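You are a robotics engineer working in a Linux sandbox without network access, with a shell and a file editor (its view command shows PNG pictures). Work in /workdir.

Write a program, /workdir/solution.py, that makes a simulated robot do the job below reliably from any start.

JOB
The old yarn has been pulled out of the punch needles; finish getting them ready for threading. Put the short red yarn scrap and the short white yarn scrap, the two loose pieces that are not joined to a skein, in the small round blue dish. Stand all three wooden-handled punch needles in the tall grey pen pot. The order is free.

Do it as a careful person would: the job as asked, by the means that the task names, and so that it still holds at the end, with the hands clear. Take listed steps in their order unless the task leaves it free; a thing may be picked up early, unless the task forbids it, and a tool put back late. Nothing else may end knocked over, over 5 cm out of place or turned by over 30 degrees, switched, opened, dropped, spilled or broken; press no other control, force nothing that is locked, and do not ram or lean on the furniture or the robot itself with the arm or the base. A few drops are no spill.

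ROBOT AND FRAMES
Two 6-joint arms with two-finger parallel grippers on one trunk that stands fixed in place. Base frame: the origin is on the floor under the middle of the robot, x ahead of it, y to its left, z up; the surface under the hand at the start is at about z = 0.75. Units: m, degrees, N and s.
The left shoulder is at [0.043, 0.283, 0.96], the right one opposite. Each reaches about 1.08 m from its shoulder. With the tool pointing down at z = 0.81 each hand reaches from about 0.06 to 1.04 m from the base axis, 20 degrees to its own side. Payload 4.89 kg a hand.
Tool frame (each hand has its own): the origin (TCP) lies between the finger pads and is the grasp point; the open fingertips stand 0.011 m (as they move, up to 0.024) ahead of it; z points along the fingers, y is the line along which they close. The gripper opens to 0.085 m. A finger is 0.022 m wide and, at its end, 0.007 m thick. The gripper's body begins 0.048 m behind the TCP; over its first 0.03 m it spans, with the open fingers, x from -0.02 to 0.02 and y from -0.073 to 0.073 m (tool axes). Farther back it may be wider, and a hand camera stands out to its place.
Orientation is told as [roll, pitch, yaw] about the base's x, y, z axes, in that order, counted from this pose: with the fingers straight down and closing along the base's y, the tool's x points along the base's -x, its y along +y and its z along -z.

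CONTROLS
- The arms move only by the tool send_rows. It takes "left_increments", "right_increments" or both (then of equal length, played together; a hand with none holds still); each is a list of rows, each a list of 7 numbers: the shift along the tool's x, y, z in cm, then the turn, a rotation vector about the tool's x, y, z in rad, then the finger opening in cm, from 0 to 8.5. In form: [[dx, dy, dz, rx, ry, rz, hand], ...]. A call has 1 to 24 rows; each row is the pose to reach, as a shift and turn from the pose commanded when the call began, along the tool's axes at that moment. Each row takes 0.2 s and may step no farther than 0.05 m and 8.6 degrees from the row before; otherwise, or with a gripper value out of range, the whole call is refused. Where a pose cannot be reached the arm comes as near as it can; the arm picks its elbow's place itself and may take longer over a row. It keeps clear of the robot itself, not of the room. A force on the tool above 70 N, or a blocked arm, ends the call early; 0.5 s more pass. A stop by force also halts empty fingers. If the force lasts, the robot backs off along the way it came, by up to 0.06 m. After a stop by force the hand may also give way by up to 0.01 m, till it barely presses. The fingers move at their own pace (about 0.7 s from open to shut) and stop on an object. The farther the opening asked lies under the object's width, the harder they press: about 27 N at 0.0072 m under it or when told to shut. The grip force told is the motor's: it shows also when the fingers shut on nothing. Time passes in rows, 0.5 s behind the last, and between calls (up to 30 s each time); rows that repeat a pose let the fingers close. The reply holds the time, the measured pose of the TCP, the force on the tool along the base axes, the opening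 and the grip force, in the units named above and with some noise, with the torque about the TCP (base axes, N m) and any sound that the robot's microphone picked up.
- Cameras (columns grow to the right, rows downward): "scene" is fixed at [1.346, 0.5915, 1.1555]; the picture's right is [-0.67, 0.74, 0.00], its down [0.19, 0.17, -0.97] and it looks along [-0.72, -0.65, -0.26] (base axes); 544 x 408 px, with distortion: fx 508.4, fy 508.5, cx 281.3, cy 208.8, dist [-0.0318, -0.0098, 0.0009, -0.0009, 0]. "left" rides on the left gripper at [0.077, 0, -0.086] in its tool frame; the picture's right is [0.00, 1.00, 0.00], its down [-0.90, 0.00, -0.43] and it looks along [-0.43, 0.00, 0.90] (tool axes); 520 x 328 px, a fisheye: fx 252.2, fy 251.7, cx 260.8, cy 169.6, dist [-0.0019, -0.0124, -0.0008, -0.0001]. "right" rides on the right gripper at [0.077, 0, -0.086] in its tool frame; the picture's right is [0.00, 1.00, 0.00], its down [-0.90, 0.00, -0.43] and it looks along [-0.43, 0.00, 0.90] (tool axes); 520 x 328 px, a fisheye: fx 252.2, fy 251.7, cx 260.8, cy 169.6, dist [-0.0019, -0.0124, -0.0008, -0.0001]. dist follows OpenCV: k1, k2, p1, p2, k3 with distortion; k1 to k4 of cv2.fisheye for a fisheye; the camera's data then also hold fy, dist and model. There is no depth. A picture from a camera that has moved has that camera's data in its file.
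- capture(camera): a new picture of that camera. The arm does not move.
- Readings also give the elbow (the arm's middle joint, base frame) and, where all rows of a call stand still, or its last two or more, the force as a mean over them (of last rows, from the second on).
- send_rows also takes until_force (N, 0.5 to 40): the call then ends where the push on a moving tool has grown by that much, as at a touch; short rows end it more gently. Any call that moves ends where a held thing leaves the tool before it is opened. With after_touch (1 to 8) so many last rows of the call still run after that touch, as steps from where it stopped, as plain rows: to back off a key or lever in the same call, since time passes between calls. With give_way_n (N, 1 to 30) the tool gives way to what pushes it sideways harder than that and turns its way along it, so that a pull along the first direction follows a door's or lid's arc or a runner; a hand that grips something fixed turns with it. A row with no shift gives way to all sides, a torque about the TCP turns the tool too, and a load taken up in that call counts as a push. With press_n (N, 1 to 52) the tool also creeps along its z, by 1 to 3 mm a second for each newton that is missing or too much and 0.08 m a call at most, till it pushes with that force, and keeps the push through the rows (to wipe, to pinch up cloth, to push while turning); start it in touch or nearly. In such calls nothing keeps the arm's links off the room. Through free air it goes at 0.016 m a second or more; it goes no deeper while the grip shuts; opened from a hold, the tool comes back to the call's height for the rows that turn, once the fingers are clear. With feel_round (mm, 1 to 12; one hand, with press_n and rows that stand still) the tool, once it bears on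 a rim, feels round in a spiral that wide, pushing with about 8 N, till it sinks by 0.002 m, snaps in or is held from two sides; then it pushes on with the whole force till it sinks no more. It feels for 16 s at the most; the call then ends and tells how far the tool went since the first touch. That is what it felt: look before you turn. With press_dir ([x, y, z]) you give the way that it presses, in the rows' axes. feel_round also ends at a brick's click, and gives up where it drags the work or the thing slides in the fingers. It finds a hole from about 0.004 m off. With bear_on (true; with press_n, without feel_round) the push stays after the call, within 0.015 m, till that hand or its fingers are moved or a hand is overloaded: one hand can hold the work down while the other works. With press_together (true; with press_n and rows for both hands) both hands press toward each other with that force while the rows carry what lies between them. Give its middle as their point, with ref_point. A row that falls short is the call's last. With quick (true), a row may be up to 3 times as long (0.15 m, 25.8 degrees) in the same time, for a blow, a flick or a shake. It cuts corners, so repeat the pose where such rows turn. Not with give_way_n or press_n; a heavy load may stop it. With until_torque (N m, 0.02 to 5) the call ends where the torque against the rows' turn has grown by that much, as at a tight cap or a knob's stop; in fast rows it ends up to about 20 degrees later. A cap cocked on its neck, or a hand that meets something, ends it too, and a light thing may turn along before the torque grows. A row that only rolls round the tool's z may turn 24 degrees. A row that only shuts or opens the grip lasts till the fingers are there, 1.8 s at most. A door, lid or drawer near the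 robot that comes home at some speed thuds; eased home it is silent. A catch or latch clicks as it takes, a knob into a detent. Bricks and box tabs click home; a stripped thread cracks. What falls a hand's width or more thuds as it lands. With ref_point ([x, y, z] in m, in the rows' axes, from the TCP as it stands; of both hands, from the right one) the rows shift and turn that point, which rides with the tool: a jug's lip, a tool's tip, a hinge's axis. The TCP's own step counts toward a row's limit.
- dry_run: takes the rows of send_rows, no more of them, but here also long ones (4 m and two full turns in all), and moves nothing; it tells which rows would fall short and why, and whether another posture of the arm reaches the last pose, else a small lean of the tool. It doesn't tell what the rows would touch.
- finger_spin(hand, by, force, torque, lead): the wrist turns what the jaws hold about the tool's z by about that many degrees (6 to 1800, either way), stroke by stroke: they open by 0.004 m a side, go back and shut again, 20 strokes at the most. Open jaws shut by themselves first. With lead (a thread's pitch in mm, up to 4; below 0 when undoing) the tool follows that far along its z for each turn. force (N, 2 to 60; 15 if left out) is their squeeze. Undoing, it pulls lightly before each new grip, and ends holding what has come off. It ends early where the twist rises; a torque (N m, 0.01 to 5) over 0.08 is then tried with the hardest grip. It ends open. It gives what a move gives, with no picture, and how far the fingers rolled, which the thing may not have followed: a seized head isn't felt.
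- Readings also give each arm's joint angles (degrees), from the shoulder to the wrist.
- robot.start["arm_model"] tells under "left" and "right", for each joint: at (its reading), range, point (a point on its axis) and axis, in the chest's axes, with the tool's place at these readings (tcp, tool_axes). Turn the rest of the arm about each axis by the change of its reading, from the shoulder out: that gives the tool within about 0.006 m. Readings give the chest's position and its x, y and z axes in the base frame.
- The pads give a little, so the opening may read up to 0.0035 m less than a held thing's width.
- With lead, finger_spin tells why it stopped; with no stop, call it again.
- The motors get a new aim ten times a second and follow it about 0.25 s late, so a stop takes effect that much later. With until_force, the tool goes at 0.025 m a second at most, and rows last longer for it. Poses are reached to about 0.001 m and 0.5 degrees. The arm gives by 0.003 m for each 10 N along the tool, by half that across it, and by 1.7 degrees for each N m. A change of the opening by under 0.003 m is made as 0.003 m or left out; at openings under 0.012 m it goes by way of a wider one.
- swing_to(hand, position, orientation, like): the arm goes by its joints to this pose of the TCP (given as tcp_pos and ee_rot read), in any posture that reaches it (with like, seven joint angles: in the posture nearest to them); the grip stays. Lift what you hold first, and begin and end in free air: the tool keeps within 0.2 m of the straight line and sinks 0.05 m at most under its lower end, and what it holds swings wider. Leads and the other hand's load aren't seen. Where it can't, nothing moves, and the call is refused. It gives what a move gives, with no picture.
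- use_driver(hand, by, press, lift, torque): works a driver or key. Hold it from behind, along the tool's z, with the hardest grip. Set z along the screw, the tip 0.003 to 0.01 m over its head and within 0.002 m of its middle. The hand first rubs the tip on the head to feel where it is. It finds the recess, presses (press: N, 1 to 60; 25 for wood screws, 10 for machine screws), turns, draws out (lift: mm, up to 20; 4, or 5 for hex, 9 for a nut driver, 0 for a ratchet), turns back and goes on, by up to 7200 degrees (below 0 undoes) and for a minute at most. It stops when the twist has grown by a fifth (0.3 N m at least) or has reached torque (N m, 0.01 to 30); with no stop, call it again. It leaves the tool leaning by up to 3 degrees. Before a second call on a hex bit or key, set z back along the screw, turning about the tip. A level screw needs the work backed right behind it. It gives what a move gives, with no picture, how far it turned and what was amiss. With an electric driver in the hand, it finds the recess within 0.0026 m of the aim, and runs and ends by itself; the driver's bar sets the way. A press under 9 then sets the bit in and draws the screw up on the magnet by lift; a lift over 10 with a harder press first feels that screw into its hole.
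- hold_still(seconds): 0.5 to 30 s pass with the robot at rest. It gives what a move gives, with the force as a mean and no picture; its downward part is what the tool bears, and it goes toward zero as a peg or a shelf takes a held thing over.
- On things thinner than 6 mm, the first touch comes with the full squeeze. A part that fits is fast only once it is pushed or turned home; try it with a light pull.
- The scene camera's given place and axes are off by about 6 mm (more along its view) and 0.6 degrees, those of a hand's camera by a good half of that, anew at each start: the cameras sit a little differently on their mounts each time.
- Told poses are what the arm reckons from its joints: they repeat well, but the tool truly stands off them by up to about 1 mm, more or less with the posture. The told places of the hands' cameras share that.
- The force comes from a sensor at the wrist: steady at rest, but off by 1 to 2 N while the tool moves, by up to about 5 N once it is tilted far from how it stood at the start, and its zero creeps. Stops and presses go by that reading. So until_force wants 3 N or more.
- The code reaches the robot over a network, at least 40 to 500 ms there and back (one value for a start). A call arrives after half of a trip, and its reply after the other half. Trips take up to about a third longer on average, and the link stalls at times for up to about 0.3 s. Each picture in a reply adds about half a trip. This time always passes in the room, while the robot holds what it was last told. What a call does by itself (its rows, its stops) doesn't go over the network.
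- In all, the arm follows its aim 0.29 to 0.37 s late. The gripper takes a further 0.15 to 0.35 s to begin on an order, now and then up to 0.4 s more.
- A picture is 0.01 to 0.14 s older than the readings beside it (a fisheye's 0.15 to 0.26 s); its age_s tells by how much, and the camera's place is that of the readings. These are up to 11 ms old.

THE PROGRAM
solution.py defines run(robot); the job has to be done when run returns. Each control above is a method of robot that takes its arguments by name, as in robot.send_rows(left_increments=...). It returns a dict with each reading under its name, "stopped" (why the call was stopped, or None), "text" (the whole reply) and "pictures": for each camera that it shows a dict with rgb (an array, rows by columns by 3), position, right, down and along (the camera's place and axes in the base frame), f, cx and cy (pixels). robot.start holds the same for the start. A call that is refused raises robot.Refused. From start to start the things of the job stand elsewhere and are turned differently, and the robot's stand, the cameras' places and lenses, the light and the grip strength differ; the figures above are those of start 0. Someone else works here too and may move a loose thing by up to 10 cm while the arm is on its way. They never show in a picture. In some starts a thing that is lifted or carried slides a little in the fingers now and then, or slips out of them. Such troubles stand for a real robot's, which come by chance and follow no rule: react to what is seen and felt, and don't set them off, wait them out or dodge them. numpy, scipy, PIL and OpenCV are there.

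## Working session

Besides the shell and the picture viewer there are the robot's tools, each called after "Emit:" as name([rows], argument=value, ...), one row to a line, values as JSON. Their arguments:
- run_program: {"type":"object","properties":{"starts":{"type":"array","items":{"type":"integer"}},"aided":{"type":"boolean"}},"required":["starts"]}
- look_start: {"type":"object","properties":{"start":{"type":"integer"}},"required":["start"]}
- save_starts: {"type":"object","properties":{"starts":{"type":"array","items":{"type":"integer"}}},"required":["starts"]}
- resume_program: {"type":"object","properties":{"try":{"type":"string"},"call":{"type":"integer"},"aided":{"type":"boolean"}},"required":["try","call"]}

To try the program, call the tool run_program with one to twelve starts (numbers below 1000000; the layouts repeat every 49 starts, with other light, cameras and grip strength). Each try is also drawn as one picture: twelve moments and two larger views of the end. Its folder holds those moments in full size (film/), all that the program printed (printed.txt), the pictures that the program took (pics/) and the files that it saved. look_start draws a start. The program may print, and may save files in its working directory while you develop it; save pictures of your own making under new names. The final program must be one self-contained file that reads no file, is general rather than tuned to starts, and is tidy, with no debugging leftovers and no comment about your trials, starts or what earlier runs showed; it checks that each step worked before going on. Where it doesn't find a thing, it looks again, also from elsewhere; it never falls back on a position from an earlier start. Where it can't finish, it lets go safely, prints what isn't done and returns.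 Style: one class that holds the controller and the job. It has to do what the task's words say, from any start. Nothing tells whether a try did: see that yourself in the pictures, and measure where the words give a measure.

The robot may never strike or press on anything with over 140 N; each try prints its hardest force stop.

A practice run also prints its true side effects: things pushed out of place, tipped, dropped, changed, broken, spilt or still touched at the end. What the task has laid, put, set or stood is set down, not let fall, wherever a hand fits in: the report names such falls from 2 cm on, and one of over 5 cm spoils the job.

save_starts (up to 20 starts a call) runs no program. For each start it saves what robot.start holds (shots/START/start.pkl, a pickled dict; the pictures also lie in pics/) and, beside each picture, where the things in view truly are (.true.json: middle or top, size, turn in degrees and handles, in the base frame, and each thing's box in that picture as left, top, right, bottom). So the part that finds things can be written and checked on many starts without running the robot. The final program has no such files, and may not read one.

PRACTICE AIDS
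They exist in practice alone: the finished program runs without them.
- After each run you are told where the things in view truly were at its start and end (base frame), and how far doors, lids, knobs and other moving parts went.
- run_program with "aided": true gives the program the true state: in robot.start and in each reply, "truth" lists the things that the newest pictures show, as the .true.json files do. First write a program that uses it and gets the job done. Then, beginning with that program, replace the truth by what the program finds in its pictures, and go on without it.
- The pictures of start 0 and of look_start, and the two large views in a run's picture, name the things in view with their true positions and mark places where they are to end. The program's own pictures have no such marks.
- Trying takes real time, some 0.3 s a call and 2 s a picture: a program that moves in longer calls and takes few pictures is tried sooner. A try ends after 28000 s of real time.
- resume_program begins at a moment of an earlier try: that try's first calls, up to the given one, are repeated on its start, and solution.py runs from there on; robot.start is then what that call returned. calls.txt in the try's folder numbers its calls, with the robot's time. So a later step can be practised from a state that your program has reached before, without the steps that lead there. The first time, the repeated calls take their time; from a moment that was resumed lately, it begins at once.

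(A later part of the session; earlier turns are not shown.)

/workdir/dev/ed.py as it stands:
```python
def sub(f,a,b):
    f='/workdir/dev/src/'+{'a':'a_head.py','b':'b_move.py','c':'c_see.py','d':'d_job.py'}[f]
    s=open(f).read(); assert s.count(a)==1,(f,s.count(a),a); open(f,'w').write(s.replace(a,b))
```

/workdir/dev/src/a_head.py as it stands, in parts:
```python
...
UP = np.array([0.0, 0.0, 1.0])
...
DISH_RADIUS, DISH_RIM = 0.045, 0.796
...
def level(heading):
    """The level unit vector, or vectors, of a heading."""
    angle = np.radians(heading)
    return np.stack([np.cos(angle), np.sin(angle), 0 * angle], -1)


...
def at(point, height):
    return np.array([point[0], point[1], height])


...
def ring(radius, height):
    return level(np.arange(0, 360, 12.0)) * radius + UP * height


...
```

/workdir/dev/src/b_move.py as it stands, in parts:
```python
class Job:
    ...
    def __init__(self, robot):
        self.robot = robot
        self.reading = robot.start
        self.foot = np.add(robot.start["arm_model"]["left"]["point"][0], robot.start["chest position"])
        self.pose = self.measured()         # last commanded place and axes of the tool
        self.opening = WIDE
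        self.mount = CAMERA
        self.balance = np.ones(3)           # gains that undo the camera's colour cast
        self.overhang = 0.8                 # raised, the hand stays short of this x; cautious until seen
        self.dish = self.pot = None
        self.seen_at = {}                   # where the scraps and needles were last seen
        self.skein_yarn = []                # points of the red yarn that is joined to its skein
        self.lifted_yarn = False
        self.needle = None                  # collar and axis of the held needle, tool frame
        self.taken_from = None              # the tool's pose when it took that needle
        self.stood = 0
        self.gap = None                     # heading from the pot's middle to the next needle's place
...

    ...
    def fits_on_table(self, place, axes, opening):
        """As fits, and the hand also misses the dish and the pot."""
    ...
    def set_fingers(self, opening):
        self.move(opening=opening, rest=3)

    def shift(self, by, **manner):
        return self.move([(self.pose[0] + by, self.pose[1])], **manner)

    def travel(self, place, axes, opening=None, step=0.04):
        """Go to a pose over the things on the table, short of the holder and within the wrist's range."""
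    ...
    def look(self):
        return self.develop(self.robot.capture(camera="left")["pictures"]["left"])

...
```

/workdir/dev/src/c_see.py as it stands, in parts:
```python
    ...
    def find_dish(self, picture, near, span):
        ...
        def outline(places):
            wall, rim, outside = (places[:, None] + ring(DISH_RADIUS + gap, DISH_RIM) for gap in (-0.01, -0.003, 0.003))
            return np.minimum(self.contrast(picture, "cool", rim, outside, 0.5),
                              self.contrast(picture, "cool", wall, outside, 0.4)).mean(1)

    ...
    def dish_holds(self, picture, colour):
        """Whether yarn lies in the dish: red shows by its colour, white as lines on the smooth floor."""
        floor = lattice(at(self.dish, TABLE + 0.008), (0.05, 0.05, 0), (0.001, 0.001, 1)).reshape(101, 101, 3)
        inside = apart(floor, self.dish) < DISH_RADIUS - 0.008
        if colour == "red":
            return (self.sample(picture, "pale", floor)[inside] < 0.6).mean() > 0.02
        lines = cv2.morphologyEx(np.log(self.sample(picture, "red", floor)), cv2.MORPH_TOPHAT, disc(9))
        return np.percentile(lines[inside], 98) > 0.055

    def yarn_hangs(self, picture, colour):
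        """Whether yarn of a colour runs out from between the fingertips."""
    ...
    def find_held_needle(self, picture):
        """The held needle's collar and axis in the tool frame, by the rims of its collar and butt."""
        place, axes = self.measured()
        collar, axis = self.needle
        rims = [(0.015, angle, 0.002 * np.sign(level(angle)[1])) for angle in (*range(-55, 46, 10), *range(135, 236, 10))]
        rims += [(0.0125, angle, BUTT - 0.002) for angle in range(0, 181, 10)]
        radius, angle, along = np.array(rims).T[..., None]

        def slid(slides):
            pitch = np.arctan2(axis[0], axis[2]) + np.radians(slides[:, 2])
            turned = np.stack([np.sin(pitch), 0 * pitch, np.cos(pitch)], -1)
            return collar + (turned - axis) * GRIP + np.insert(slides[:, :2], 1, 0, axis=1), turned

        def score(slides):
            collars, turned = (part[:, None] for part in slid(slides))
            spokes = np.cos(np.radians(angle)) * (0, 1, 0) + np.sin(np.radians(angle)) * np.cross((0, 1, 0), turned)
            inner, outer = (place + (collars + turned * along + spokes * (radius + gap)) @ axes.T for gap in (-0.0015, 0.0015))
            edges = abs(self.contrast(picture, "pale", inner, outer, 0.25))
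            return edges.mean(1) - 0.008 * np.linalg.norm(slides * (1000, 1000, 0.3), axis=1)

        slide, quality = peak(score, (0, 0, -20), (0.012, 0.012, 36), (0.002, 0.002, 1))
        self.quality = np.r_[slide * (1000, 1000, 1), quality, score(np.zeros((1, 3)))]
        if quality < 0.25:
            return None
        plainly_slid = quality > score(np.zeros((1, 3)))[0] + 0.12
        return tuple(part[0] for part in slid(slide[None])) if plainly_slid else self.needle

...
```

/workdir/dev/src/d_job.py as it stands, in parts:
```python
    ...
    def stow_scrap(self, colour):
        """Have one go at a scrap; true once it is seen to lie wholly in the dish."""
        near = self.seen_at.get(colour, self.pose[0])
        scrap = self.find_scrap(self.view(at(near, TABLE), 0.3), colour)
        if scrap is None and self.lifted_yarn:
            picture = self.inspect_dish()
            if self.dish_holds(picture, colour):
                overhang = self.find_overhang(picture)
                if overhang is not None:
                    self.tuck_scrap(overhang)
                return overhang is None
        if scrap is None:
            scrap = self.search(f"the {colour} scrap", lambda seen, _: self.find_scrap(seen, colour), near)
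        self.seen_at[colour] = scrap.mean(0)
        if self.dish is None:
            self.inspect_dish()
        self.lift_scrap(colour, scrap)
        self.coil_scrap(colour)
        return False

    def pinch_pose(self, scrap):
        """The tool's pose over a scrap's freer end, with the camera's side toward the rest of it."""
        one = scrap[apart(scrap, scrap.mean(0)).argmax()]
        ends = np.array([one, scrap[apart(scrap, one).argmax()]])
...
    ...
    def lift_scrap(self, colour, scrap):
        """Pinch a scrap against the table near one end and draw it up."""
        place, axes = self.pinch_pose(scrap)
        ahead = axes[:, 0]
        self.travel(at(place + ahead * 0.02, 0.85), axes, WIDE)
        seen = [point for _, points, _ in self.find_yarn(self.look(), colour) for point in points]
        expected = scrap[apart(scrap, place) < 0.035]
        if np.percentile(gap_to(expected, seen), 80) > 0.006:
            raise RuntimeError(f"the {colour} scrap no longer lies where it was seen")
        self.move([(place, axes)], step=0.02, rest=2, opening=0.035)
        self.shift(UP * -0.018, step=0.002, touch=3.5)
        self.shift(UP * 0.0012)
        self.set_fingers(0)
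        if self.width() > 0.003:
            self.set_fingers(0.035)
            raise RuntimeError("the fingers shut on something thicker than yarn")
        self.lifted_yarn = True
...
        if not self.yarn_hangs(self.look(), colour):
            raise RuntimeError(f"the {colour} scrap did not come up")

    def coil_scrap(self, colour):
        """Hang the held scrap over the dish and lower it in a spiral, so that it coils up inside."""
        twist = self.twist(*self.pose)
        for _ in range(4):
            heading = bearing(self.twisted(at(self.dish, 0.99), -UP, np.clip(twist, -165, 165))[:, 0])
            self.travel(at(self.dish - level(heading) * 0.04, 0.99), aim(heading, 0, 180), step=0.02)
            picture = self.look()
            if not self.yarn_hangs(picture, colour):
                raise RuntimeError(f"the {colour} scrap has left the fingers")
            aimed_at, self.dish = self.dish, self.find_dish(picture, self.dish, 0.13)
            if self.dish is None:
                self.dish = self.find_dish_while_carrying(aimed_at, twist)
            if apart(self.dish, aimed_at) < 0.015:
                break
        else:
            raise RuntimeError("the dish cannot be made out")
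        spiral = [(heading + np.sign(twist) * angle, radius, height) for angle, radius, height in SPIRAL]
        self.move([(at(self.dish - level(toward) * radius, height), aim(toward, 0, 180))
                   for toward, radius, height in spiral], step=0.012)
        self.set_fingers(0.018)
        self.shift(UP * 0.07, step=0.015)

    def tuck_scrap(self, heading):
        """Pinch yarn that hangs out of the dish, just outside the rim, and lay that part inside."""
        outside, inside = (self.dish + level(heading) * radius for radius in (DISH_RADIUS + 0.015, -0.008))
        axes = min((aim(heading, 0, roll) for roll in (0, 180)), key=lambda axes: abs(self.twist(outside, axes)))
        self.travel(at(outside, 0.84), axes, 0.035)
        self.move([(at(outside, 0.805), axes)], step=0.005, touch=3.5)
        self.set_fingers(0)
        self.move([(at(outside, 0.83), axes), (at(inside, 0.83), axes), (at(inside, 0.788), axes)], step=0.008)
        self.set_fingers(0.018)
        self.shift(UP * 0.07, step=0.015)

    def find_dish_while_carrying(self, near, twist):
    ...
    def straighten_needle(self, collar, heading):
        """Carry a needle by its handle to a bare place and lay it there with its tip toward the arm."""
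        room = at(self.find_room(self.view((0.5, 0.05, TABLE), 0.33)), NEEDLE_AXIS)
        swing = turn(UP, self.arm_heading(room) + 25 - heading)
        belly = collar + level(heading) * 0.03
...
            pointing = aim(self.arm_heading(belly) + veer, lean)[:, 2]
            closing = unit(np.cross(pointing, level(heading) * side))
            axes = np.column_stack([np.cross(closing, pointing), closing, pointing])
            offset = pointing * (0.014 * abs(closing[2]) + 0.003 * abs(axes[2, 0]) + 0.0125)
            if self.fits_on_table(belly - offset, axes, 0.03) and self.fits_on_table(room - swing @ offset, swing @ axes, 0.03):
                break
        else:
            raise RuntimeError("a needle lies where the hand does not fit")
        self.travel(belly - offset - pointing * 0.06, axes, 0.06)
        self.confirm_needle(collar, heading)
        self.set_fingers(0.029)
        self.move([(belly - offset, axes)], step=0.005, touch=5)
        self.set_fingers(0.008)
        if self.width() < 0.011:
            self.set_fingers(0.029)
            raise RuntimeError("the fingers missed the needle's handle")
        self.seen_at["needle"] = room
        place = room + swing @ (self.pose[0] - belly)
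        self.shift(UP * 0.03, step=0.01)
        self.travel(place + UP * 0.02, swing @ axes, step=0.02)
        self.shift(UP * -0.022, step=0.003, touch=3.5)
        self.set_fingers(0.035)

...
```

```bash
cd /workdir/dev; python - <<'E'
from ed import *
sub('c','np.percentile(lines[inside], 98) > 0.055','np.percentile(lines[inside], 99.3) > 0.06')
sub('d','''        self.coil_scrap(colour)
        return False
''','''        try:
            self.coil_scrap(colour)
        except (RuntimeError, LookupError):
            self.lay_scrap_back()
            raise
        return False
''')
sub('d','''        place, axes = self.pinch_pose(scrap)
''','''        place, axes = self.taken_from = self.pinch_pose(scrap)
''')
sub('d','''        if not self.yarn_hangs(self.look(), colour):
            raise RuntimeError(f"the {colour} scrap did not come up")
''','''        if not self.yarn_hangs(self.look(), colour):
            self.lay_scrap_back()
            raise RuntimeError(f"the {colour} scrap did not come up")

    def lay_scrap_back(self):
        """Open the fingers only at the table, in case yarn still hangs from them."""
        self.travel(*self.taken_from, step=0.02)
        self.let_yarn_go()

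    def let_yarn_go(self):
        self.set_fingers(0.018)
        self.shift(UP * 0.07, step=0.015)
''')
sub('d','''for toward, radius, height in spiral], step=0.012)
        self.set_fingers(0.018)
        self.shift(UP * 0.07, step=0.015)
''','''for toward, radius, height in spiral], step=0.012)
        self.let_yarn_go()
''')
sub('d','''(at(inside, 0.788), axes)], step=0.008)
        self.set_fingers(0.018)
        self.shift(UP * 0.07, step=0.015)
''','''(at(inside, 0.788), axes)], step=0.008)
        self.let_yarn_go()
''')
sub('b',"# the tool's pose when it took that needle","# the tool's pose when it took what it holds")
sub('c','''            wall, rim, outside = (places[:, None] + ring(DISH_RADIUS + gap, DISH_RIM) for gap in (-0.01, -0.003, 0.003))
''','''            wall, rim, outside = (places[:, None] + ring(DISH_RADIUS + gap, DISH_RIM)
                                  for gap in (-0.01, -0.003, 0.003))
''')
sub('c','''        rims = [(0.015, angle, 0.002 * np.sign(level(angle)[1])) for angle in (*range(-55, 46, 10), *range(135, 236, 10))]
''','''        rims = [(0.015, angle, 0.002 * np.sign(level(angle)[1])) for angle in np.r_[-55:46:10, 135:236:10]]
''')
sub('c','''            inner, outer = (place + (collars + turned * along + spokes * (radius + gap)) @ axes.T for gap in (-0.0015, 0.0015))
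''','''            inner, outer = (place + (collars + turned * along + spokes * (radius + gap)) @ axes.T
                            for gap in (-0.0015, 0.0015))
''')
sub('d','''            if self.fits_on_table(belly - offset, axes, 0.03) and self.fits_on_table(room - swing @ offset, swing @ axes, 0.03):
''','''            if (self.fits_on_table(belly - offset, axes, 0.03)
                    and self.fits_on_table(room - swing @ offset, swing @ axes, 0.03)):
''')
E
cat > final.sh <<'E'
#!/bin/bash
cd /workdir/dev; cat src/a_head.py src/b_move.py src/c_see.py src/d_job.py | grep -v 'self\.quality\|self\.debug' > /workdir/solution.py; python -c "import ast;ast.parse(open('/workdir/solution.py').read())"
E
chmod +x final.sh; ./final.sh; awk 'length>120{print FILENAME": "FNR": "length}' /workdir/solution.py; python -m pyflakes /workdir/solution.py 2>&1 | head; sed -n '/-- looking around/,$p' /workdir/solution.py
```

```text
/workdir/solution.py: 929: 122
python3.13: No module named pyflakes
    # ------------------------------------------------------------------ looking around

    def search(self, name, find, near):
        """Look over the table, nearest places first, until find(picture, place) sees its thing."""
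        for lookout in sorted(LOOKOUTS, key=lambda place: apart(place, near)):
            found = find(self.view(lookout, 0.33), lookout)
            if found is not None:
                return found
        raise LookupError(f"{name} is not to be seen")

    def inspect(self, name, find, foot, height):
        """Where a vessel stands now, and a close picture into it."""
        for _ in range(4):
            if foot is not None:
                picture = self.view(at(foot, height), 0.22)
                found = find(picture, foot, 0.13)
                if found is not None and apart(found, foot) < 0.02:
                    return found, picture
            if foot is None or found is None:
                near = self.pose[0] if foot is None else foot
                found = self.search(name, lambda seen, place: find(seen, place, 0.2), near)
            foot = found
        raise LookupError(f"{name} cannot be made out")

    def inspect_dish(self):
        self.dish, picture = self.inspect("the dish", self.find_dish, self.dish, DISH_RIM - 0.02)
        return picture

    def inspect_pot(self):
        self.pot, picture = self.inspect("the pen pot", self.find_pot, self.pot, POT_RIM - 0.02)
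        self.stood, self.gap = self.read_pot(picture)

    def calibrate(self):
        """Find the camera's colour cast, how it sits on its mount, and the table's far edge."""
        above = self.view((0.52, 0.02, TABLE), 0.4)
        for place, heading in (((0.68, 0.05, 1.03), -8), ((0.72, 0.12, 1.0), 0), ((0.72, -0.02, 1.0), -5)):
            self.travel(np.array(place), aim(heading, 45, 180))
            ahead = self.look()
            self.balance, shift = self.find_balance(ahead), self.find_mount([above, ahead])
            if shift is not None:
                self.mount = self.mount + shift
                edge = self.find_edge(self.develop(ahead))
                if edge is not None:
                    self.overhang = edge - OVERHANG_DEPTH
                    return
        raise LookupError("the fingers and the table's edge cannot be made out")

    def survey(self):
        """Note roughly where the things of the job are, and which red yarn is joined to its skein."""
        self.calibrate()
        far, near = self.look(), self.view((0.52, 0.02, TABLE), 0.4)
        self.pot = self.find_pot(far, (0.9, 0.1), 0.25)
        dishes = [self.find_dish(picture, (0.65, 0.0), 0.25) for picture in (near, far)]
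        self.dish = next((dish for dish in dishes if dish is not None), None)
        needles = self.find_needles(far)
        if needles:
            self.seen_at["needle"] = np.mean([collar + level(heading) * 0.03 for collar, heading in needles], 0)
        scraps = {colour: self.find_scrap(near, colour, 0.3) for colour in COLOURS}
        self.seen_at.update({colour: scrap.mean(0) for colour, scrap in scraps.items() if scrap is not None})
        if scraps["red"] is not None:
            strands = [points for picture in (near, far) for length, points, _ in self.find_yarn(picture, "red")
                       if length > 0.07 and np.median(gap_to(points, scraps["red"])) > 0.02]
            self.skein_yarn = [point for points in strands for point in points]
        return True

    # ------------------------------------------------------------------ the yarn

    def stow_scrap(self, colour):
        """Have one go at a scrap; true once it is seen to lie wholly in the dish."""
        near = self.seen_at.get(colour, self.pose[0])
        scrap = self.find_scrap(self.view(at(near, TABLE), 0.3), colour)
        if scrap is None and self.lifted_yarn:
            picture = self.inspect_dish()
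            if self.dish_holds(picture, colour):
                overhang = self.find_overhang(picture)
                if overhang is not None:
                    self.tuck_scrap(overhang)
                return overhang is None
        if scrap is None:
            scrap = self.search(f"the {colour} scrap", lambda seen, _: self.find_scrap(seen, colour), near)
        self.seen_at[colour] = scrap.mean(0)
        if self.dish is None:
            self.inspect_dish()
        self.lift_scrap(colour, scrap)
        try:
            self.coil_scrap(colour)
        except (RuntimeError, LookupError):
            self.lay_scrap_back()
            raise
        return False

    def pinch_pose(self, scrap):
        """The tool's pose over a scrap's freer end, with the camera's side toward the rest of it."""
        one = scrap[apart(scrap, scrap.mean(0)).argmax()]
        ends = np.array([one, scrap[apart(scrap, one).argmax()]])
        freedom = np.minimum(apart(ends, self.dish) - DISH_RADIUS, 3 * gap_to(ends, self.skein_yarn))
        for end, veer in itertools.product(ends[np.argsort(-freedom)], VEERS):
            place = at(scrap[apart(scrap, end) < 0.025].mean(0), TABLE + 0.036)
            twist = self.twist(place, aim(bearing(scrap.mean(0) - place) + veer, 0, 180))
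            axes = self.twisted(place, -UP, np.clip(twist, 4 - TWIST_LIMIT, TWIST_LIMIT - 4))
            if self.fits_on_table(place - UP * 0.012, axes, 0.035):
                return place, axes
        raise RuntimeError("a scrap lies where the hand does not fit")

    def lift_scrap(self, colour, scrap):
        """Pinch a scrap against the table near one end and draw it up."""
        place, axes = self.taken_from = self.pinch_pose(scrap)
        ahead = axes[:, 0]
        self.travel(at(place + ahead * 0.02, 0.85), axes, WIDE)
        seen = [point for _, points, _ in self.find_yarn(self.look(), colour) for point in points]
        expected = scrap[apart(scrap, place) < 0.035]
        if np.percentile(gap_to(expected, seen), 80) > 0.006:
            raise RuntimeError(f"the {colour} scrap no longer lies where it was seen")
        self.move([(place, axes)], step=0.02, rest=2, opening=0.035)
        self.shift(UP * -0.018, step=0.002, touch=3.5)
        self.shift(UP * 0.0012)
        self.set_fingers(0)
        if self.width() > 0.003:
            self.set_fingers(0.035)
            raise RuntimeError("the fingers shut on something thicker than yarn")
        self.lifted_yarn = True
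        self.move([(place + UP * 0.04, axes), (at(place + ahead * 0.05, 0.99), axes)], step=0.02, rest=2)
        if not self.yarn_hangs(self.look(), colour):
            self.lay_scrap_back()
            raise RuntimeError(f"the {colour} scrap did not come up")

    def lay_scrap_back(self):
        """Open the fingers only at the table, in case yarn still hangs from them."""
        self.travel(*self.taken_from, step=0.02)
        self.let_yarn_go()

    def let_yarn_go(self):
        self.set_fingers(0.018)
        self.shift(UP * 0.07, step=0.015)

    def coil_scrap(self, colour):
        """Hang the held scrap over the dish and lower it in a spiral, so that it coils up inside."""
        twist = self.twist(*self.pose)
        for _ in range(4):
            heading = bearing(self.twisted(at(self.dish, 0.99), -UP, np.clip(twist, -165, 165))[:, 0])
            self.travel(at(self.dish - level(heading) * 0.04, 0.99), aim(heading, 0, 180), step=0.02)
            picture = self.look()
            if not self.yarn_hangs(picture, colour):
                raise RuntimeError(f"the {colour} scrap has left the fingers")
            aimed_at, self.dish = self.dish, self.find_dish(picture, self.dish, 0.13)
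            if self.dish is None:
                self.dish = self.find_dish_while_carrying(aimed_at, twist)
            if apart(self.dish, aimed_at) < 0.015:
                break
        else:
            raise RuntimeError("the dish cannot be made out")
        spiral = [(heading + np.sign(twist) * angle, radius, height) for angle, radius, height in SPIRAL]
        self.move([(at(self.dish - level(toward) * radius, height), aim(toward, 0, 180))
                   for toward, radius, height in spiral], step=0.012)
        self.let_yarn_go()

    def tuck_scrap(self, heading):
        """Pinch yarn that hangs out of the dish, just outside the rim, and lay that part inside."""
        outside, inside = (self.dish + level(heading) * radius for radius in (DISH_RADIUS + 0.015, -0.008))
        axes = min((aim(heading, 0, roll) for roll in (0, 180)), key=lambda axes: abs(self.twist(outside, axes)))
        self.travel(at(outside, 0.84), axes, 0.035)
        self.move([(at(outside, 0.805), axes)], step=0.005, touch=3.5)
        self.set_fingers(0)
        self.move([(at(outside, 0.83), axes), (at(inside, 0.83), axes), (at(inside, 0.788), axes)], step=0.008)
        self.let_yarn_go()

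    def find_dish_while_carrying(self, near, twist):
        """Look for the dish from around a point, with the fingers still pointing down."""
        for heading in range(0, 360, 60):
            place = at(near + level(heading) * 0.09, 1.02)
            axes = self.twisted(place, -UP, twist)
            place[0] -= self.intrusion(*self.balls(place, axes, 0), 0.02)
            self.travel(place, axes, step=0.02)
            dish = self.find_dish(self.look(), near, 0.16)
            if dish is not None:
                return dish
        raise LookupError("the dish is not to be seen")

    # ------------------------------------------------------------------ the needles

    def stand_needle(self):
        """Have one go at a needle; true once all are seen to stand in the pot."""
        before = self.pot
        self.inspect_pot()
        confirmed = bool(self.needle) and apart(before, self.pot) < 0.006
        if not self.needle:
            needle = self.next_needle()
            if needle is None:
                return True
            self.take_needle(*needle)
        if self.needle:
            self.insert_needle(confirmed)
        return False

    def next_needle(self):
        """A lying needle as seen from right above it; none if all stand in the pot."""
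        near = self.seen_at.get("needle", self.pose[0])
        for _ in range(4):
            needle = self.choose_needle(self.view(at(near, TABLE), 0.26))
            if needle is None and self.stood == NEEDLES:
                return None
            collar, heading = needle or self.search("a needle", lambda seen, _: self.choose_needle(seen), near)
            looked_at, near = near, collar + level(heading) * 0.03
            self.seen_at["needle"] = near
            if apart(near, looked_at) < 0.05:
                break
        return collar, heading

    def choose_needle(self, picture):
        """Of the needles lying in view the one nearest the pot, and rather one whose shaft can be reached."""
        needles = [needle for needle in self.find_needles(picture) if apart(needle[0], self.pot) > POT_RADIUS]
        return min(needles, key=lambda n: apart(n[0], self.pot) + (self.shaft_pose(*n) is None), default=None)

    def shaft_pose(self, collar, heading):
        """The tool's pose that holds a lying needle's shaft, leaning toward its handle, if there is one."""
        axis = unit(level(heading) - UP * 0.022)
        for tilt in (0, 6, -6, 12, -12, 18, -18):
            axes = turn(axis, tilt) @ aim(heading, 35, 180)
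            place = collar - axis * GRIP - axes[:, 2] * 0.0155 + UP * abs(tilt) * 0.00025
            if self.fits_on_table(place, axes, 0.024):
                return place, axes
        return None

    def take_needle(self, collar, heading):
        """Pick a needle up by its shaft; one that lies awkwardly is laid straight instead."""
        pose = self.shaft_pose(collar, heading)
        if pose:
            self.travel(pose[0] + UP * 0.045 - level(heading) * 0.005, pose[1], 0.024)
            collar, heading = self.confirm_needle(collar, heading)
            pose = self.shaft_pose(collar, heading)
        if pose:
            place, axes = pose
            self.move([(place - level(heading) * 0.004 + UP * 0.008, axes), pose], step=0.005, touch=5)
        if not pose or np.linalg.norm(self.pose[0] - pose[0]) > 0.005:
            self.straighten_needle(collar, heading)
            return
        self.set_fingers(0)
        if not 0.0015 < self.width() < 0.007:
            self.set_fingers(0.024)
            raise RuntimeError("the fingers missed the needle's shaft")
        place, axes = self.taken_from = self.pose
        self.needle = axes.T @ (collar - place), axes.T @ unit(level(heading) - UP * 0.022)
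        self.shift(UP * 0.03, step=0.01)

    def confirm_needle(self, collar, heading):
        """A last close look at the needle under the hand."""
        for seen, toward in self.find_needles(self.look()):
            if apart(seen, collar) < 0.01 and level(toward) @ level(heading) > 0.98:
                return seen, toward
        raise RuntimeError("the needle no longer lies where it was seen")

    def straighten_needle(self, collar, heading):
        """Carry a needle by its handle to a bare place and lay it there with its tip toward the arm."""
        room = at(self.find_room(self.view((0.5, 0.05, TABLE), 0.33)), NEEDLE_AXIS)
        swing = turn(UP, self.arm_heading(room) + 25 - heading)
        belly = collar + level(heading) * 0.03
        for lean, veer, side in itertools.product(range(0, 41, 5), VEERS, (1, -1)):
            pointing = aim(self.arm_heading(belly) + veer, lean)[:, 2]
            closing = unit(np.cross(pointing, level(heading) * side))
            axes = np.column_stack([np.cross(closing, pointing), closing, pointing])
            offset = pointing * (0.014 * abs(closing[2]) + 0.003 * abs(axes[2, 0]) + 0.0125)
            if (self.fits_on_table(belly - offset, axes, 0.03)
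                    and self.fits_on_table(room - swing @ offset, swing @ axes, 0.03)):
                break
        else:
            raise RuntimeError("a needle lies where the hand does not fit")
        self.travel(belly - offset - pointing * 0.06, axes, 0.06)
        self.confirm_needle(collar, heading)
        self.set_fingers(0.029)
        self.move([(belly - offset, axes)], step=0.005, touch=5)
        self.set_fingers(0.008)
        if self.width() < 0.011:
            self.set_fingers(0.029)
            raise RuntimeError("the fingers missed the needle's handle")
        self.seen_at["needle"] = room
        place = room + swing @ (self.pose[0] - belly)
        self.shift(UP * 0.03, step=0.01)
        self.travel(place + UP * 0.02, swing @ axes, step=0.02)
        self.shift(UP * -0.022, step=0.003, touch=3.5)
        self.set_fingers(0.035)

    def toward_pot(self):
        """The heading along which the hand comes up to the pot."""
        return bearing(self.pot - self.foot) + 12

    def holding(self, butt, heading, slant):
        """The tool's pose that puts the held needle's butt at a point, its tip slanting back from a heading."""
        axis = self.needle[1]
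        axes = aim(heading, np.degrees(np.arctan2(axis[0], axis[2])) + slant)
        return butt - axes @ butt_of(*self.needle), axes

    def way_into_pot(self, heading):
        """Poses that bring the held needle over the pot and down to its floor, if the arm can take them.

        A needle cannot stand free. The first is set against the far wall, to lean across the pot;
        the others then stand upright in the gaps beside it.
        """
        ahead = level(heading)
        entry, seat = self.pot, self.pot + ahead * 0.02
        if self.stood:
            entry = self.pot + level(self.gap) * 0.0195
            seat = entry + ahead * np.interp(level(self.gap) @ ahead, (-1, 0.2), (0.012, 0))
        way = [(entry - ahead * 0.09, 0.895, 24), (entry - ahead * 0.02, 0.885, 26), (entry, 0.862, 24)]
        way += [(entry + (seat - entry) * part, height, slant) for part, height, slant in DESCENT]
        choices = [[self.holding(at(butt, height), heading, slant + more) for more in range(9 if self.stood else 16)]
                   for butt, height, slant in way]
        way = [next((pose for pose in poses if self.fits(*pose, 0.016)), None) for poses in choices]
        return None if None in way else way

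    def check_hold(self, picture, tolerance, heading):
        """The way into the pot for the needle as it is seen to sit in the fingers."""
        held = self.find_held_needle(picture)
        if held and np.linalg.norm(butt_of(*held) - butt_of(*self.needle)) > tolerance:
            self.needle = held
        way = self.way_into_pot(heading)
        if held is None or way is None:
            self.lay_needle_back()
            raise RuntimeError("the needle cannot be stood in the pot as it is held")
        return way

    def insert_needle(self, confirmed):
        """Turn the held needle upright, lower it until it touches the pot's floor, and let go.

        The pot has to be made out on the way, unless a second close look has just confirmed its place.
        """
        heading = self.toward_pot()
        self.travel(*self.holding(at(self.pot - level(heading) * 0.15 + level(heading - 90) * 0.07, 0.895), heading, -18))
        picture = self.look()
        way = self.check_hold(picture, 0.02, heading)
        pot = self.find_pot(picture, self.pot, 0.13)
        if not (confirmed if pot is None else apart(pot, self.pot) < 0.01):
            raise RuntimeError("the pen pot no longer stands where it was seen")
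        self.move(way[:2], step=0.02, rest=2)
        way = self.check_hold(self.look(), 0.005, heading)
        if self.move(way[1:-1], step=0.005, swing=3, touch=3.5):
            self.move(way[-1:], step=0.002, touch=3.5)
        place, axes = self.pose
        deep = (place + axes @ butt_of(*self.needle))[2] < TABLE + 0.035
        if not (deep and (confirmed or self.behind_rim(self.look()))):
            self.move([pose for pose in way[::-1] if pose[0][2] > place[2]], step=0.01)
            if not deep:
                self.lay_needle_back()
            raise RuntimeError("the needle did not get into the pot")
        self.set_fingers(0.016)
        self.used_gaps.append(self.gap if self.stood else heading)
        self.needle, self.stood = None, self.stood + 1
        back = place - axes[:, 2] * 0.03
        self.move([(back, axes), (back - level(heading) * 0.05, axes)], step=0.012)

    def lay_needle_back(self):
        """Put the held needle down where it was taken; if it droops, the table turns it level again."""
        if self.width() < 0.0015:
            raise RuntimeError("the needle has left the fingers")
        place, axes = self.taken_from
        axis = axes @ self.needle[1]
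        ahead, length = unit(at(axes[:, 2], 0)), GRIP + BUTT
        droop = np.arctan2(-axis[2], axis @ ahead)
        arc = [(place + length * (ahead * (1 - np.cos(angle)) + UP * np.sin(angle)), axes)
               for angle in np.linspace(max(droop, 0), 0, 6)]
        self.travel(arc[0][0] + UP * 0.03, axes)
        self.move(arc, step=0.005, touch=12)
        self.set_fingers(0.024)
        self.needle = None

    # ------------------------------------------------------------------ the job

    def repeat(self, step, times, *arguments):
        """Run a step until it tells that its work is done, beginning afresh after each mishap."""
        for _ in range(times):
            try:
                if step(*arguments):
                    return True
            except (RuntimeError, self.robot.Refused) as mishap:
                print(f"Trying again: {mishap}")
                if self.width() < 0.0015:
                    self.needle = None
            except LookupError as missing:
                print(f"Giving up: {missing}")
                break
        return False

    def withdraw(self):
        """Put down whatever is still held and take the hand clear."""
        if self.needle:
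            self.lay_needle_back()
        self.travel(np.array([0.5, 0.2, 1.1]), aim(10, 0, 180), WIDE)
        return True

    def run(self):
        self.park_right_hand()
        ready = self.repeat(self.survey, 2)
        undone = [f"the {colour} scrap is not in the dish" for colour in COLOURS
                  if not (ready and self.repeat(self.stow_scrap, 10, colour))]
        if not (ready and self.repeat(self.stand_needle, 18)):
            undone.append("not all needles are seen to stand in the pen pot")
        self.repeat(self.withdraw, 3)
        print("Not done: " + "; ".join(undone) if undone else "Done: scraps in the dish, needles in the pen pot.")


def run(robot):
    Job(robot).run()
```

```bash
cd /workdir/dev; cat final.sh; wc -l ../solution.py; sed -n 1,420p ../solution.py
```

```text
#!/bin/bash
cd /workdir/dev; cat src/a_head.py src/b_move.py src/c_see.py src/d_job.py | grep -v 'self\.quality\|self\.debug' > /workdir/solution.py; python -c "import ast;ast.parse(open('/workdir/solution.py').read())"
1003 ../solution.py
"""Put the two yarn scraps in the blue dish and stand the three punch needles in the pen pot.

The left hand works and looks. A scrap is pinched near one end, hung over the dish and coiled
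into it. A needle is taken by its steel shaft, turned upright and lowered, handle first, until it
touches the pot's floor. Lengths are in metres and angles in degrees.
"""
import itertools

import cv2
import numpy as np
from scipy import ndimage
from scipy.spatial import cKDTree
from scipy.spatial.transform import Rotation

UP = np.array([0.0, 0.0, 1.0])
FINGERS_DOWN = np.diag([-1.0, 1.0, -1.0])

# The robot.
WIDE = 0.085                                # full opening of the fingers
CAMERA = np.array([0.077, 0.0, -0.086])     # nominal place of the hand camera, tool frame
REACH = 0.814                               # from the arm's foot to the end of its forearm
TWIST_LIMIT = 172                           # of the last wrist joint

# The table and the things on it.
TABLE = 0.75
CLEAR_HEIGHT = 0.862                        # over everything but needles that stand in the pot
OVERHANG_DEPTH, OVERHANG_HEIGHT = 0.118, 1.015  # the phone holder juts in over the far edge
DISH_RADIUS, DISH_RIM = 0.045, 0.796
POT_RADIUS, POT_RIM = 0.04, 0.848
NEEDLE_AXIS = 0.7648                        # height of a lying needle's collar
BUTT = 0.087                                # from the collar to the handle's end
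GRIP = 0.032                                # from the collar to where the shaft is held
HANDLE = np.array([                         # distance from the collar, radius there
    (-0.012, 0.0045), (-0.006, 0.006), (-0.002, 0.015), (0.002, 0.015), (0.006, 0.009),
    (0.013, 0.0075), (0.027, 0.0098), (0.045, 0.008), (0.065, 0.0065), (0.074, 0.008),
    (0.080, 0.013), (0.084, 0.013)])
NEEDLES = 3
COLOURS = ("white", "red")

# The motions.
LOOKOUTS = [(x, y, TABLE) for x in (0.45, 0.6, 0.75, 0.9) for y in (-0.15, 0.05, 0.25)]
VEERS = (0, 30, -30, 60, -60, 90, -90)      # turns of the hand to try where it does not fit
SPIRAL = (                                  # into the dish: turn, distance from its middle, height
    (0, 0.04, 0.99), (0, 0.04, 0.92), (0, 0.03, 0.895), (45, 0.025, 0.86), (100, 0.02, 0.825), (170, 0.012, 0.795))
DESCENT = (                                 # into the pot: part of the way across, butt's height, slant
    (0.2, 0.84, 22), (0.6, 0.81, 15), (0.9, 0.785, 11), (1, 0.768, 8), (1, TABLE, 8))


def unit(vector):
    vector = np.asarray(vector, float)
    return vector / np.linalg.norm(vector, axis=-1, keepdims=True)


def level(heading):
    """The level unit vector, or vectors, of a heading."""
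    angle = np.radians(heading)
    return np.stack([np.cos(angle), np.sin(angle), 0 * angle], -1)


def bearing(vector):
    return np.degrees(np.arctan2(vector[1], vector[0]))


def apart(points, point):
    """Distance seen from above."""
    return np.linalg.norm(np.asarray(points)[..., :2] - np.asarray(point)[..., :2], axis=-1)


def gap_to(points, others):
    """Distance, seen from above, of each point from the nearest of some others."""
    return cKDTree(np.reshape(others, (-1, 3))[:, :2]).query(np.asarray(points)[..., :2])[0]


def at(point, height):
    return np.array([point[0], point[1], height])


def turn(axis, angle):
    return Rotation.from_rotvec(unit(axis) * np.radians(angle)).as_matrix()


def aim(heading=0.0, lean=0.0, roll=0.0):
    """Tool axes with the fingers leaning toward a heading; a roll of 180 puts the camera ahead."""
    return turn(UP, heading) @ turn([0, -1, 0], lean) @ FINGERS_DOWN @ turn(UP, roll)


def butt_of(collar, axis):
    return collar + axis * BUTT


def raised(picture, points, height):
    """Where the lines of sight to points on the table cross a height."""
    camera = picture["position"]
    return camera + (points - camera) * (camera[2] - height) / (camera[2] - TABLE)


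def ring(radius, height):
    return level(np.arange(0, 360, 12.0)) * radius + UP * height


def lattice(middle, spans, steps):
    """All points of a regular grid around a middle, in any number of dimensions."""
    ticks = [m + np.arange(-round(span / step), round(span / step) + 1) * step
             for m, span, step in zip(middle, spans, steps)]
    return np.stack(np.meshgrid(*ticks, indexing="ij"), -1).reshape(-1, len(ticks))


def peak(score, middle, spans, steps):
    """The best point of a coarse-to-fine grid search, and its score."""
    spans, steps = np.array(spans, float), np.array(steps, float)
    for _ in range(3):
        points = lattice(middle, spans, steps)
        scores = np.concatenate([score(points[i:i + 2000]) for i in range(0, len(points), 2000)])
        middle, spans, steps = points[scores.argmax()], np.minimum(spans, steps), steps / 3
    return middle, scores.max()


def disc(size):
    return cv2.getStructuringElement(cv2.MORPH_ELLIPSE, (size, size))


def grown(mask, size):
    return cv2.dilate(np.uint8(mask), disc(size)) > 0


def opened(mask, size):
    """A mask without its parts that are narrower than a size."""
    return cv2.morphologyEx(np.uint8(mask), cv2.MORPH_OPEN, disc(size)) > 0


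def median(layer, size):
    """The local median of a positive layer."""
    scale = 250 / np.percentile(layer, 99.5)
    return np.float32((cv2.medianBlur(np.uint8(np.clip(layer * scale, 0, 255)), size) + 0.5) / scale)


class Job:
    """The left arm's controller, its perception and the steps of the job."""

    def __init__(self, robot):
        self.robot = robot
        self.reading = robot.start
        self.foot = np.add(robot.start["arm_model"]["left"]["point"][0], robot.start["chest position"])
        self.pose = self.measured()         # last commanded place and axes of the tool
        self.opening = WIDE
        self.mount = CAMERA
        self.balance = np.ones(3)           # gains that undo the camera's colour cast
        self.overhang = 0.8                 # raised, the hand stays short of this x; cautious until seen
        self.dish = self.pot = None
        self.seen_at = {}                   # where the scraps and needles were last seen
        self.skein_yarn = []                # points of the red yarn that is joined to its skein
        self.lifted_yarn = False
        self.needle = None                  # collar and axis of the held needle, tool frame
        self.taken_from = None              # the tool's pose when it took what it holds
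        self.stood = 0
        self.gap = None                     # heading from the pot's middle to the next needle's place
        self.used_gaps = []                 # such headings of the needles that were let go

    # ------------------------------------------------------------------ the arm

    def measured(self, hand="left"):
        axes = Rotation.from_euler("xyz", self.reading[hand + "_ee_rot"], degrees=True).as_matrix()
        return np.array(self.reading[hand + "_tcp_pos"], float), axes @ FINGERS_DOWN

    def width(self):
        return self.reading["left_gripper_width"]

    def arm_heading(self, point):
        """The heading of the arm's plane when its wrist is over a point."""
        return bearing(point - self.foot) + np.degrees(np.arcsin(min(1, 0.134 / apart(point, self.foot))))

    def wrist(self, place, pointing):
        """The forearm's end, the middle wrist joint and that joint's axis."""
        flange = place - 0.242 * pointing
        sideways = level(self.arm_heading(flange) + 90)
        axis = unit(np.cross(pointing, sideways))
        middle = flange - 0.1 * axis
        return middle + 0.134 * sideways, middle, axis

    def twist(self, place, axes):
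        axis = self.wrist(place, axes[:, 2])[2]
        return np.degrees(np.arctan2(axis @ axes[:, 1], -axis @ axes[:, 0]))

    def twisted(self, place, pointing, twist):
        """Tool axes from where the fingers point and the twist of the last joint."""
        x = -turn(pointing, twist) @ self.wrist(place, pointing)[2]
        return np.column_stack([x, np.cross(pointing, x), pointing])

    def balls(self, place, axes, opening):
        """Middles and radii of balls that cover the hand, the wrist and a held needle."""
        half = opening / 2
        finger = ((half + 0.004, 0.012, 0.012), (half + 0.01, -0.02, 0.015),
                  (0.035 + half / 2, -0.055, 0.02), (0.05, -0.085, 0.02))
        hand = [(0, side * y, z, radius) for side in (-1, 1) for y, z, radius in finger]
        hand += [(0, 0, -0.07, 0.022), (0.08, 0, -0.09, 0.02), (-0.042, 0, -0.087, 0.02), (-0.042, 0, -0.104, 0.02)]
        hand += [(0, 0, z, 0.04) for z in np.linspace(-0.125, -0.26, 5)]
        if self.needle:
            hand += [(*self.needle[0] + self.needle[1] * along, 0.015) for along in (0, 0.04, 0.08)]
        hand = np.array(hand)
        forearm, middle, _ = self.wrist(place, axes[:, 2])
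        return (np.vstack([place + hand[:, :3] @ axes.T, np.linspace(forearm, middle, 3)]),
                np.r_[hand[:, 3], 0.05, 0.05, 0.05])

    def intrusion(self, middles, radii, margin):
        """How far, along x, the balls reach into the room that is left to the phone holder."""
        under = np.maximum(OVERHANG_HEIGHT - middles[:, 2], 0)
        reach = np.sqrt(np.maximum((radii + margin) ** 2 - under ** 2, 0))
        return (middles[:, 0] + reach - self.overhang)[reach > 0].max(initial=0)

    def fits(self, place, axes, opening):
        """Whether the arm reaches a pose, with its forearm over the clutter and clear of the holder."""
        forearm = self.wrist(place, axes[:, 2])[0]
        return (np.linalg.norm(forearm - self.foot) < REACH and forearm[2] > 0.89
                and abs(self.twist(place, axes)) <= TWIST_LIMIT
                and self.intrusion(*self.balls(place, axes, opening), 0) == 0)

    def within_reach(self, place, axes):
        """A pose, drawn toward the arm's foot if it lies too far out."""
        arm = self.wrist(place, axes[:, 2])[0] - self.foot
        return place - unit(at(arm, 0)) * max(0, np.linalg.norm(arm) - REACH), axes

    def fits_on_table(self, place, axes, opening):
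        """As fits, and the hand also misses the dish and the pot."""
        middles, radii = self.balls(place, axes, opening)
        for foot, radius, top in ((self.dish, DISH_RADIUS, DISH_RIM), (self.pot, POT_RADIUS + 0.01, 0.9)):
            if foot is None:
                continue
            beside = np.maximum(apart(middles, foot) - radius, 0)
            if (np.hypot(beside, np.maximum(middles[:, 2] - top, 0)) < radii + 0.002).any():
                return False
        return self.fits(place, axes, opening)

    def move(self, way=(), step=0.04, swing=8.0, rest=0, opening=None, touch=None):
        """Go through poses. With touch (N), stop at a push that hard; tells whether the end was reached."""
        self.opening = self.opening if opening is None else opening
        place, axes = self.pose
        rows = []
        for next_place, next_axes in way:
            shift, spin = next_place - place, Rotation.from_matrix(axes.T @ next_axes).as_rotvec()
            count = int(np.ceil(max(np.linalg.norm(shift) / step, np.degrees(np.linalg.norm(spin)) / swing, 1)))
            rows += [(place + shift * part, axes @ Rotation.from_rotvec(spin * part).as_matrix())
                     for part in np.arange(1, count + 1) / count]
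            place, axes = next_place, next_axes
        rows += [(place, axes)] * rest
        for first in range(0, len(rows), 24):
            (place, axes), call = self.pose, rows[first:first + 24]
            increments = [np.r_[axes.T @ (p - place) * 100, Rotation.from_matrix(axes.T @ a).as_rotvec(),
                                self.opening * 100].tolist() for p, a in call]
            guard = {"until_force": touch} if touch else {}
            self.reading = self.robot.send_rows(left_increments=increments, **guard)
            (place, axes), stopped = self.measured(), self.reading["stopped"]
            short = np.linalg.norm(place - call[-1][0])
            askew = np.degrees(Rotation.from_matrix(axes.T @ call[-1][1]).magnitude())
            self.pose = (place, axes) if stopped or short > 0.002 or askew > 0.5 else call[-1]
            if stopped and touch:
                return False
            if stopped or short > 0.008:
                raise RuntimeError(stopped or "the hand fell short of its aim")
        return True

    def set_fingers(self, opening):
        self.move(opening=opening, rest=3)

    def shift(self, by, **manner):
        return self.move([(self.pose[0] + by, self.pose[1])], **manner)

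    def travel(self, place, axes, opening=None, step=0.04):
        """Go to a pose over the things on the table, short of the holder and within the wrist's range."""
        start, start_axes = self.pose
        twists = self.twist(start, start_axes), self.twist(place, axes)
        sweep = abs(twists[1] - twists[0]) + np.degrees(np.arccos(np.clip(start_axes[:, 2] @ axes[:, 2], -1, 1)))
        way = []
        for part in np.linspace(0, 1, 2 + int(max(np.linalg.norm(place - start) / 0.03, sweep / 7))):
            point = start + (place - start) * part
            pointing = unit(start_axes[:, 2] * (1 - part) + axes[:, 2] * part)
            turned = self.twisted(point, pointing, np.interp(part, (0, 1), twists))
            middles, radii = self.balls(point, turned, max(self.opening, opening or 0))
            over_needles = apart(middles, self.pot) < radii + 0.075 if self.stood else False
            lift = UP * (np.where(over_needles, 0.905, CLEAR_HEIGHT) + radii - middles[:, 2]).max(initial=0)
            way.append((point + lift - (self.intrusion(middles + lift, radii, 0.02), 0, 0), turned))
        self.move([self.within_reach(*pose) for pose in way + [(place, axes)]], step=step, rest=2, opening=opening)

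    def park_right_hand(self):
        place, axes = self.measured("right")
        shift = axes.T @ (np.array([0.5, -0.47, 1.12]) - place) * 100
        rows = [[*(shift * part).tolist(), 0, 0, 0, WIDE * 100] for part in np.linspace(0, 1, 16)]
        self.reading = self.robot.send_rows(right_increments=rows)

    def look(self):
        return self.develop(self.robot.capture(camera="left")["pictures"]["left"])

    def view(self, target, height):
        """Take a picture of a point from above, leaning no more than reach and the holder ask for."""
        target = np.array(target)
        heading = self.arm_heading(target) + 18
        if self.needle:
            target = target + level(heading - 90) * 0.08
        opening = self.opening if self.needle else WIDE
        for lean in range(10, 66, 5):
            axes = aim(heading, lean, 180)
            place = target + height * (UP - level(heading) * np.tan(np.radians(0.85 * (lean - 10)))) - axes @ CAMERA
            if self.fits(place + level(heading) * 0.025 + UP * 0.01, axes, opening):
                break
        self.travel(place, axes, opening)
        return self.look()

    # ------------------------------------------------------------------ pictures

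    def develop(self, raw):
        """A picture's true viewpoint and its colour layers, blank where the hand hides the room."""
        place, axes = self.measured()
        picture = dict(raw, position=place + axes @ self.mount, tool=axes,
                       axes=np.column_stack([raw["right"], raw["down"], raw["along"]]))
        red, green, blue = cv2.split(cv2.GaussianBlur(np.float32(raw["rgb"] * self.balance), None, 0.7))
        hidden = cv2.dilate(cv2.erode(np.uint8(red + green + blue < 30), disc(5)), disc(11))
        half = self.width() / 2
        tip = np.interp(half, [0.018, WIDE / 2], [0.024, 0.011])
        finger = [(y, z) for y in (half - 0.002, half + 0.016) for z in (tip - 0.045, tip + 0.001)]
        links = [(half - 0.004, tip - 0.04), (half + 0.04, tip - 0.04), (0, -0.075), (0.075, -0.075)]
        for side, (depth, outline) in itertools.product((-1, 1), ((0.013, finger), (0.021, links))):
            corners = np.array([(x, side * y, z) for x in (-depth, depth) for y, z in outline])
            pixels = np.int32(self.project(picture, place + corners @ axes.T))
            cv2.fillConvexPoly(hidden, cv2.convexHull(pixels), 1)
        red = np.where(hidden, np.float32("nan"), red + 1)
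        picture.update(red=red, pale=green / red, cool=blue / red, warm=(green - blue) / red)
        return picture

    @staticmethod
    def project(picture, points):
        """The pixels of base-frame points in a fisheye picture."""
        local = np.float32((points - picture["position"]) @ picture["axes"])
        off_axis = np.hypot(local[..., 0], local[..., 1]) + 1e-9
        angle = np.arctan2(off_axis, local[..., 2])
        scale = angle * np.polyval(np.float32([*picture["dist"][::-1], 1]), angle ** 2) / off_axis
        return np.float32(np.stack([picture["cx"] + picture["f"] * scale * local[..., 0],
                                    picture["cy"] + picture["fy"] * scale * local[..., 1]], -1))

    def sample(self, picture, layer, points):
        """A layer's values at base-frame points; not a number where they are not seen."""
        pixels = self.project(picture, points)
        rows = pixels.reshape(len(pixels), -1, 2)
        values = cv2.remap(picture[layer], rows, None, cv2.INTER_LINEAR, borderValue=np.nan)
        return values.reshape(pixels.shape[:-1])

    def contrast(self, picture, layer, inner, outer, cap):
        """By how much a layer is higher at inner points than at their outer partners, from -1 to 1."""
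        step = self.sample(picture, layer, inner) - self.sample(picture, layer, outer)
        return np.nan_to_num(np.clip(step / cap, -1, 1))

    @staticmethod
    def find_balance(picture):
        """The gains that give the picture's bright, colourless things their usual tint."""
        pixels = cv2.GaussianBlur(np.float32(picture["rgb"]), None, 1).reshape(-1, 3)
        pixels = pixels[(pixels[:, 2] > np.percentile(pixels[:, 2], 80)) & (pixels.max(1) < 250)]
        return np.array([1, 0.96, 0.92]) / np.median(pixels / pixels[:, :1], 0)

    def find_mount(self, pictures):
        """How far the camera sits from where it is thought to, by the outline of the open fingers."""
        place, axes = self.measured()
        orange = np.max([np.float32(p["rgb"][..., 0]) - p["rgb"][..., 2] for p in pictures], 0)
        picture = dict(pictures[-1], orange=cv2.GaussianBlur(orange, None, 1.0))
        corners = np.array([(0.011, 0.0495, -0.002), (0.011, 0.0495, 0.008), (0.011, 0.0425, 0.008),
                            (-0.011, 0.0425, 0.008), (-0.011, 0.0425, -0.023)])
        points, inward = [], []
        for side in (-1, 1):
            outline = corners * (1, side, 1)
            for start, end in zip(outline, outline[1:]):
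                points += list(np.linspace(start, end, 8)[1:-1])
                inward += [unit(np.cross(end - start, start - CAMERA)) * side * 0.0008] * 6

        def score(shifts):
            seen = place + (np.array(points) - shifts[:, None]) @ axes.T
            gap = np.array(inward) @ axes.T
            return self.contrast(picture, "orange", seen - gap, seen + gap, 150).mean(1)

        shift, quality = peak(score, (0, 0, 0), (0.012, 0.012, 0.016), (0.001, 0.001, 0.001))
        return shift if quality > 0.15 else None

    # ------------------------------------------------------------------ finding things in a picture

    def find_edge(self, picture):
        """The x of the table's far edge."""
        line = lattice((0, 0.1, TABLE), (0, 0.25, 0), (1, 0.01, 1))

        def score(places):
            points = places[:, None] + line
            return self.contrast(picture, "warm", points - (0.006, 0, 0), points + (0.006, 0, 0), 0.25).mean(1)

        place, quality = peak(score, (1.1, 0, 0), (0.25, 0, 0), (0.003, 1, 1))
        return place[0] if quality > 0.25 else None

    def find_dish(self, picture, near, span):
        """The dish's foot: a round pale thing with a blue line along its rim."""
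        def outline(places):
            wall, rim, outside = (places[:, None] + ring(DISH_RADIUS + gap, DISH_RIM)
                                  for gap in (-0.01, -0.003, 0.003))
            return np.minimum(self.contrast(picture, "cool", rim, outside, 0.5),
                              self.contrast(picture, "cool", wall, outside, 0.4)).mean(1)

        def lining(places):
            places = places[:, None]
            return self.contrast(picture, "cool", places + ring(DISH_RADIUS - 0.0015, DISH_RIM),
                                 places + ring(DISH_RADIUS - 0.007, DISH_RIM), 0.2).mean(1)

        place, quality = peak(lambda p: outline(p) + lining(p) / 3, at(near, 0), (span, span, 0), (0.003, 0.003, 1))
        return at(place, TABLE) if quality > 0.7 else None

    def find_pot(self, picture, near, span):
        """The pot's foot: a thin grey hoop high over a grey disc."""
        picture = dict(picture, grey=np.minimum(picture["cool"], 0.95))

        def hoop(places):
            rim, inside, outside = (places[:, None] + ring(POT_RADIUS + gap, POT_RIM - 0.003)
                                    for gap in (-0.0005, -0.009, 0.006))
            return np.minimum(self.contrast(picture, "grey", rim, inside, 0.15),
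                              self.contrast(picture, "grey", rim, outside, 0.4)).mean(1)

        def foot(places):
            inside, outside = (places[:, None] + ring(POT_RADIUS + gap, TABLE + 0.004) for gap in (-0.003, 0.003))
            return self.contrast(picture, "grey", inside, outside, 0.4).mean(1)
```

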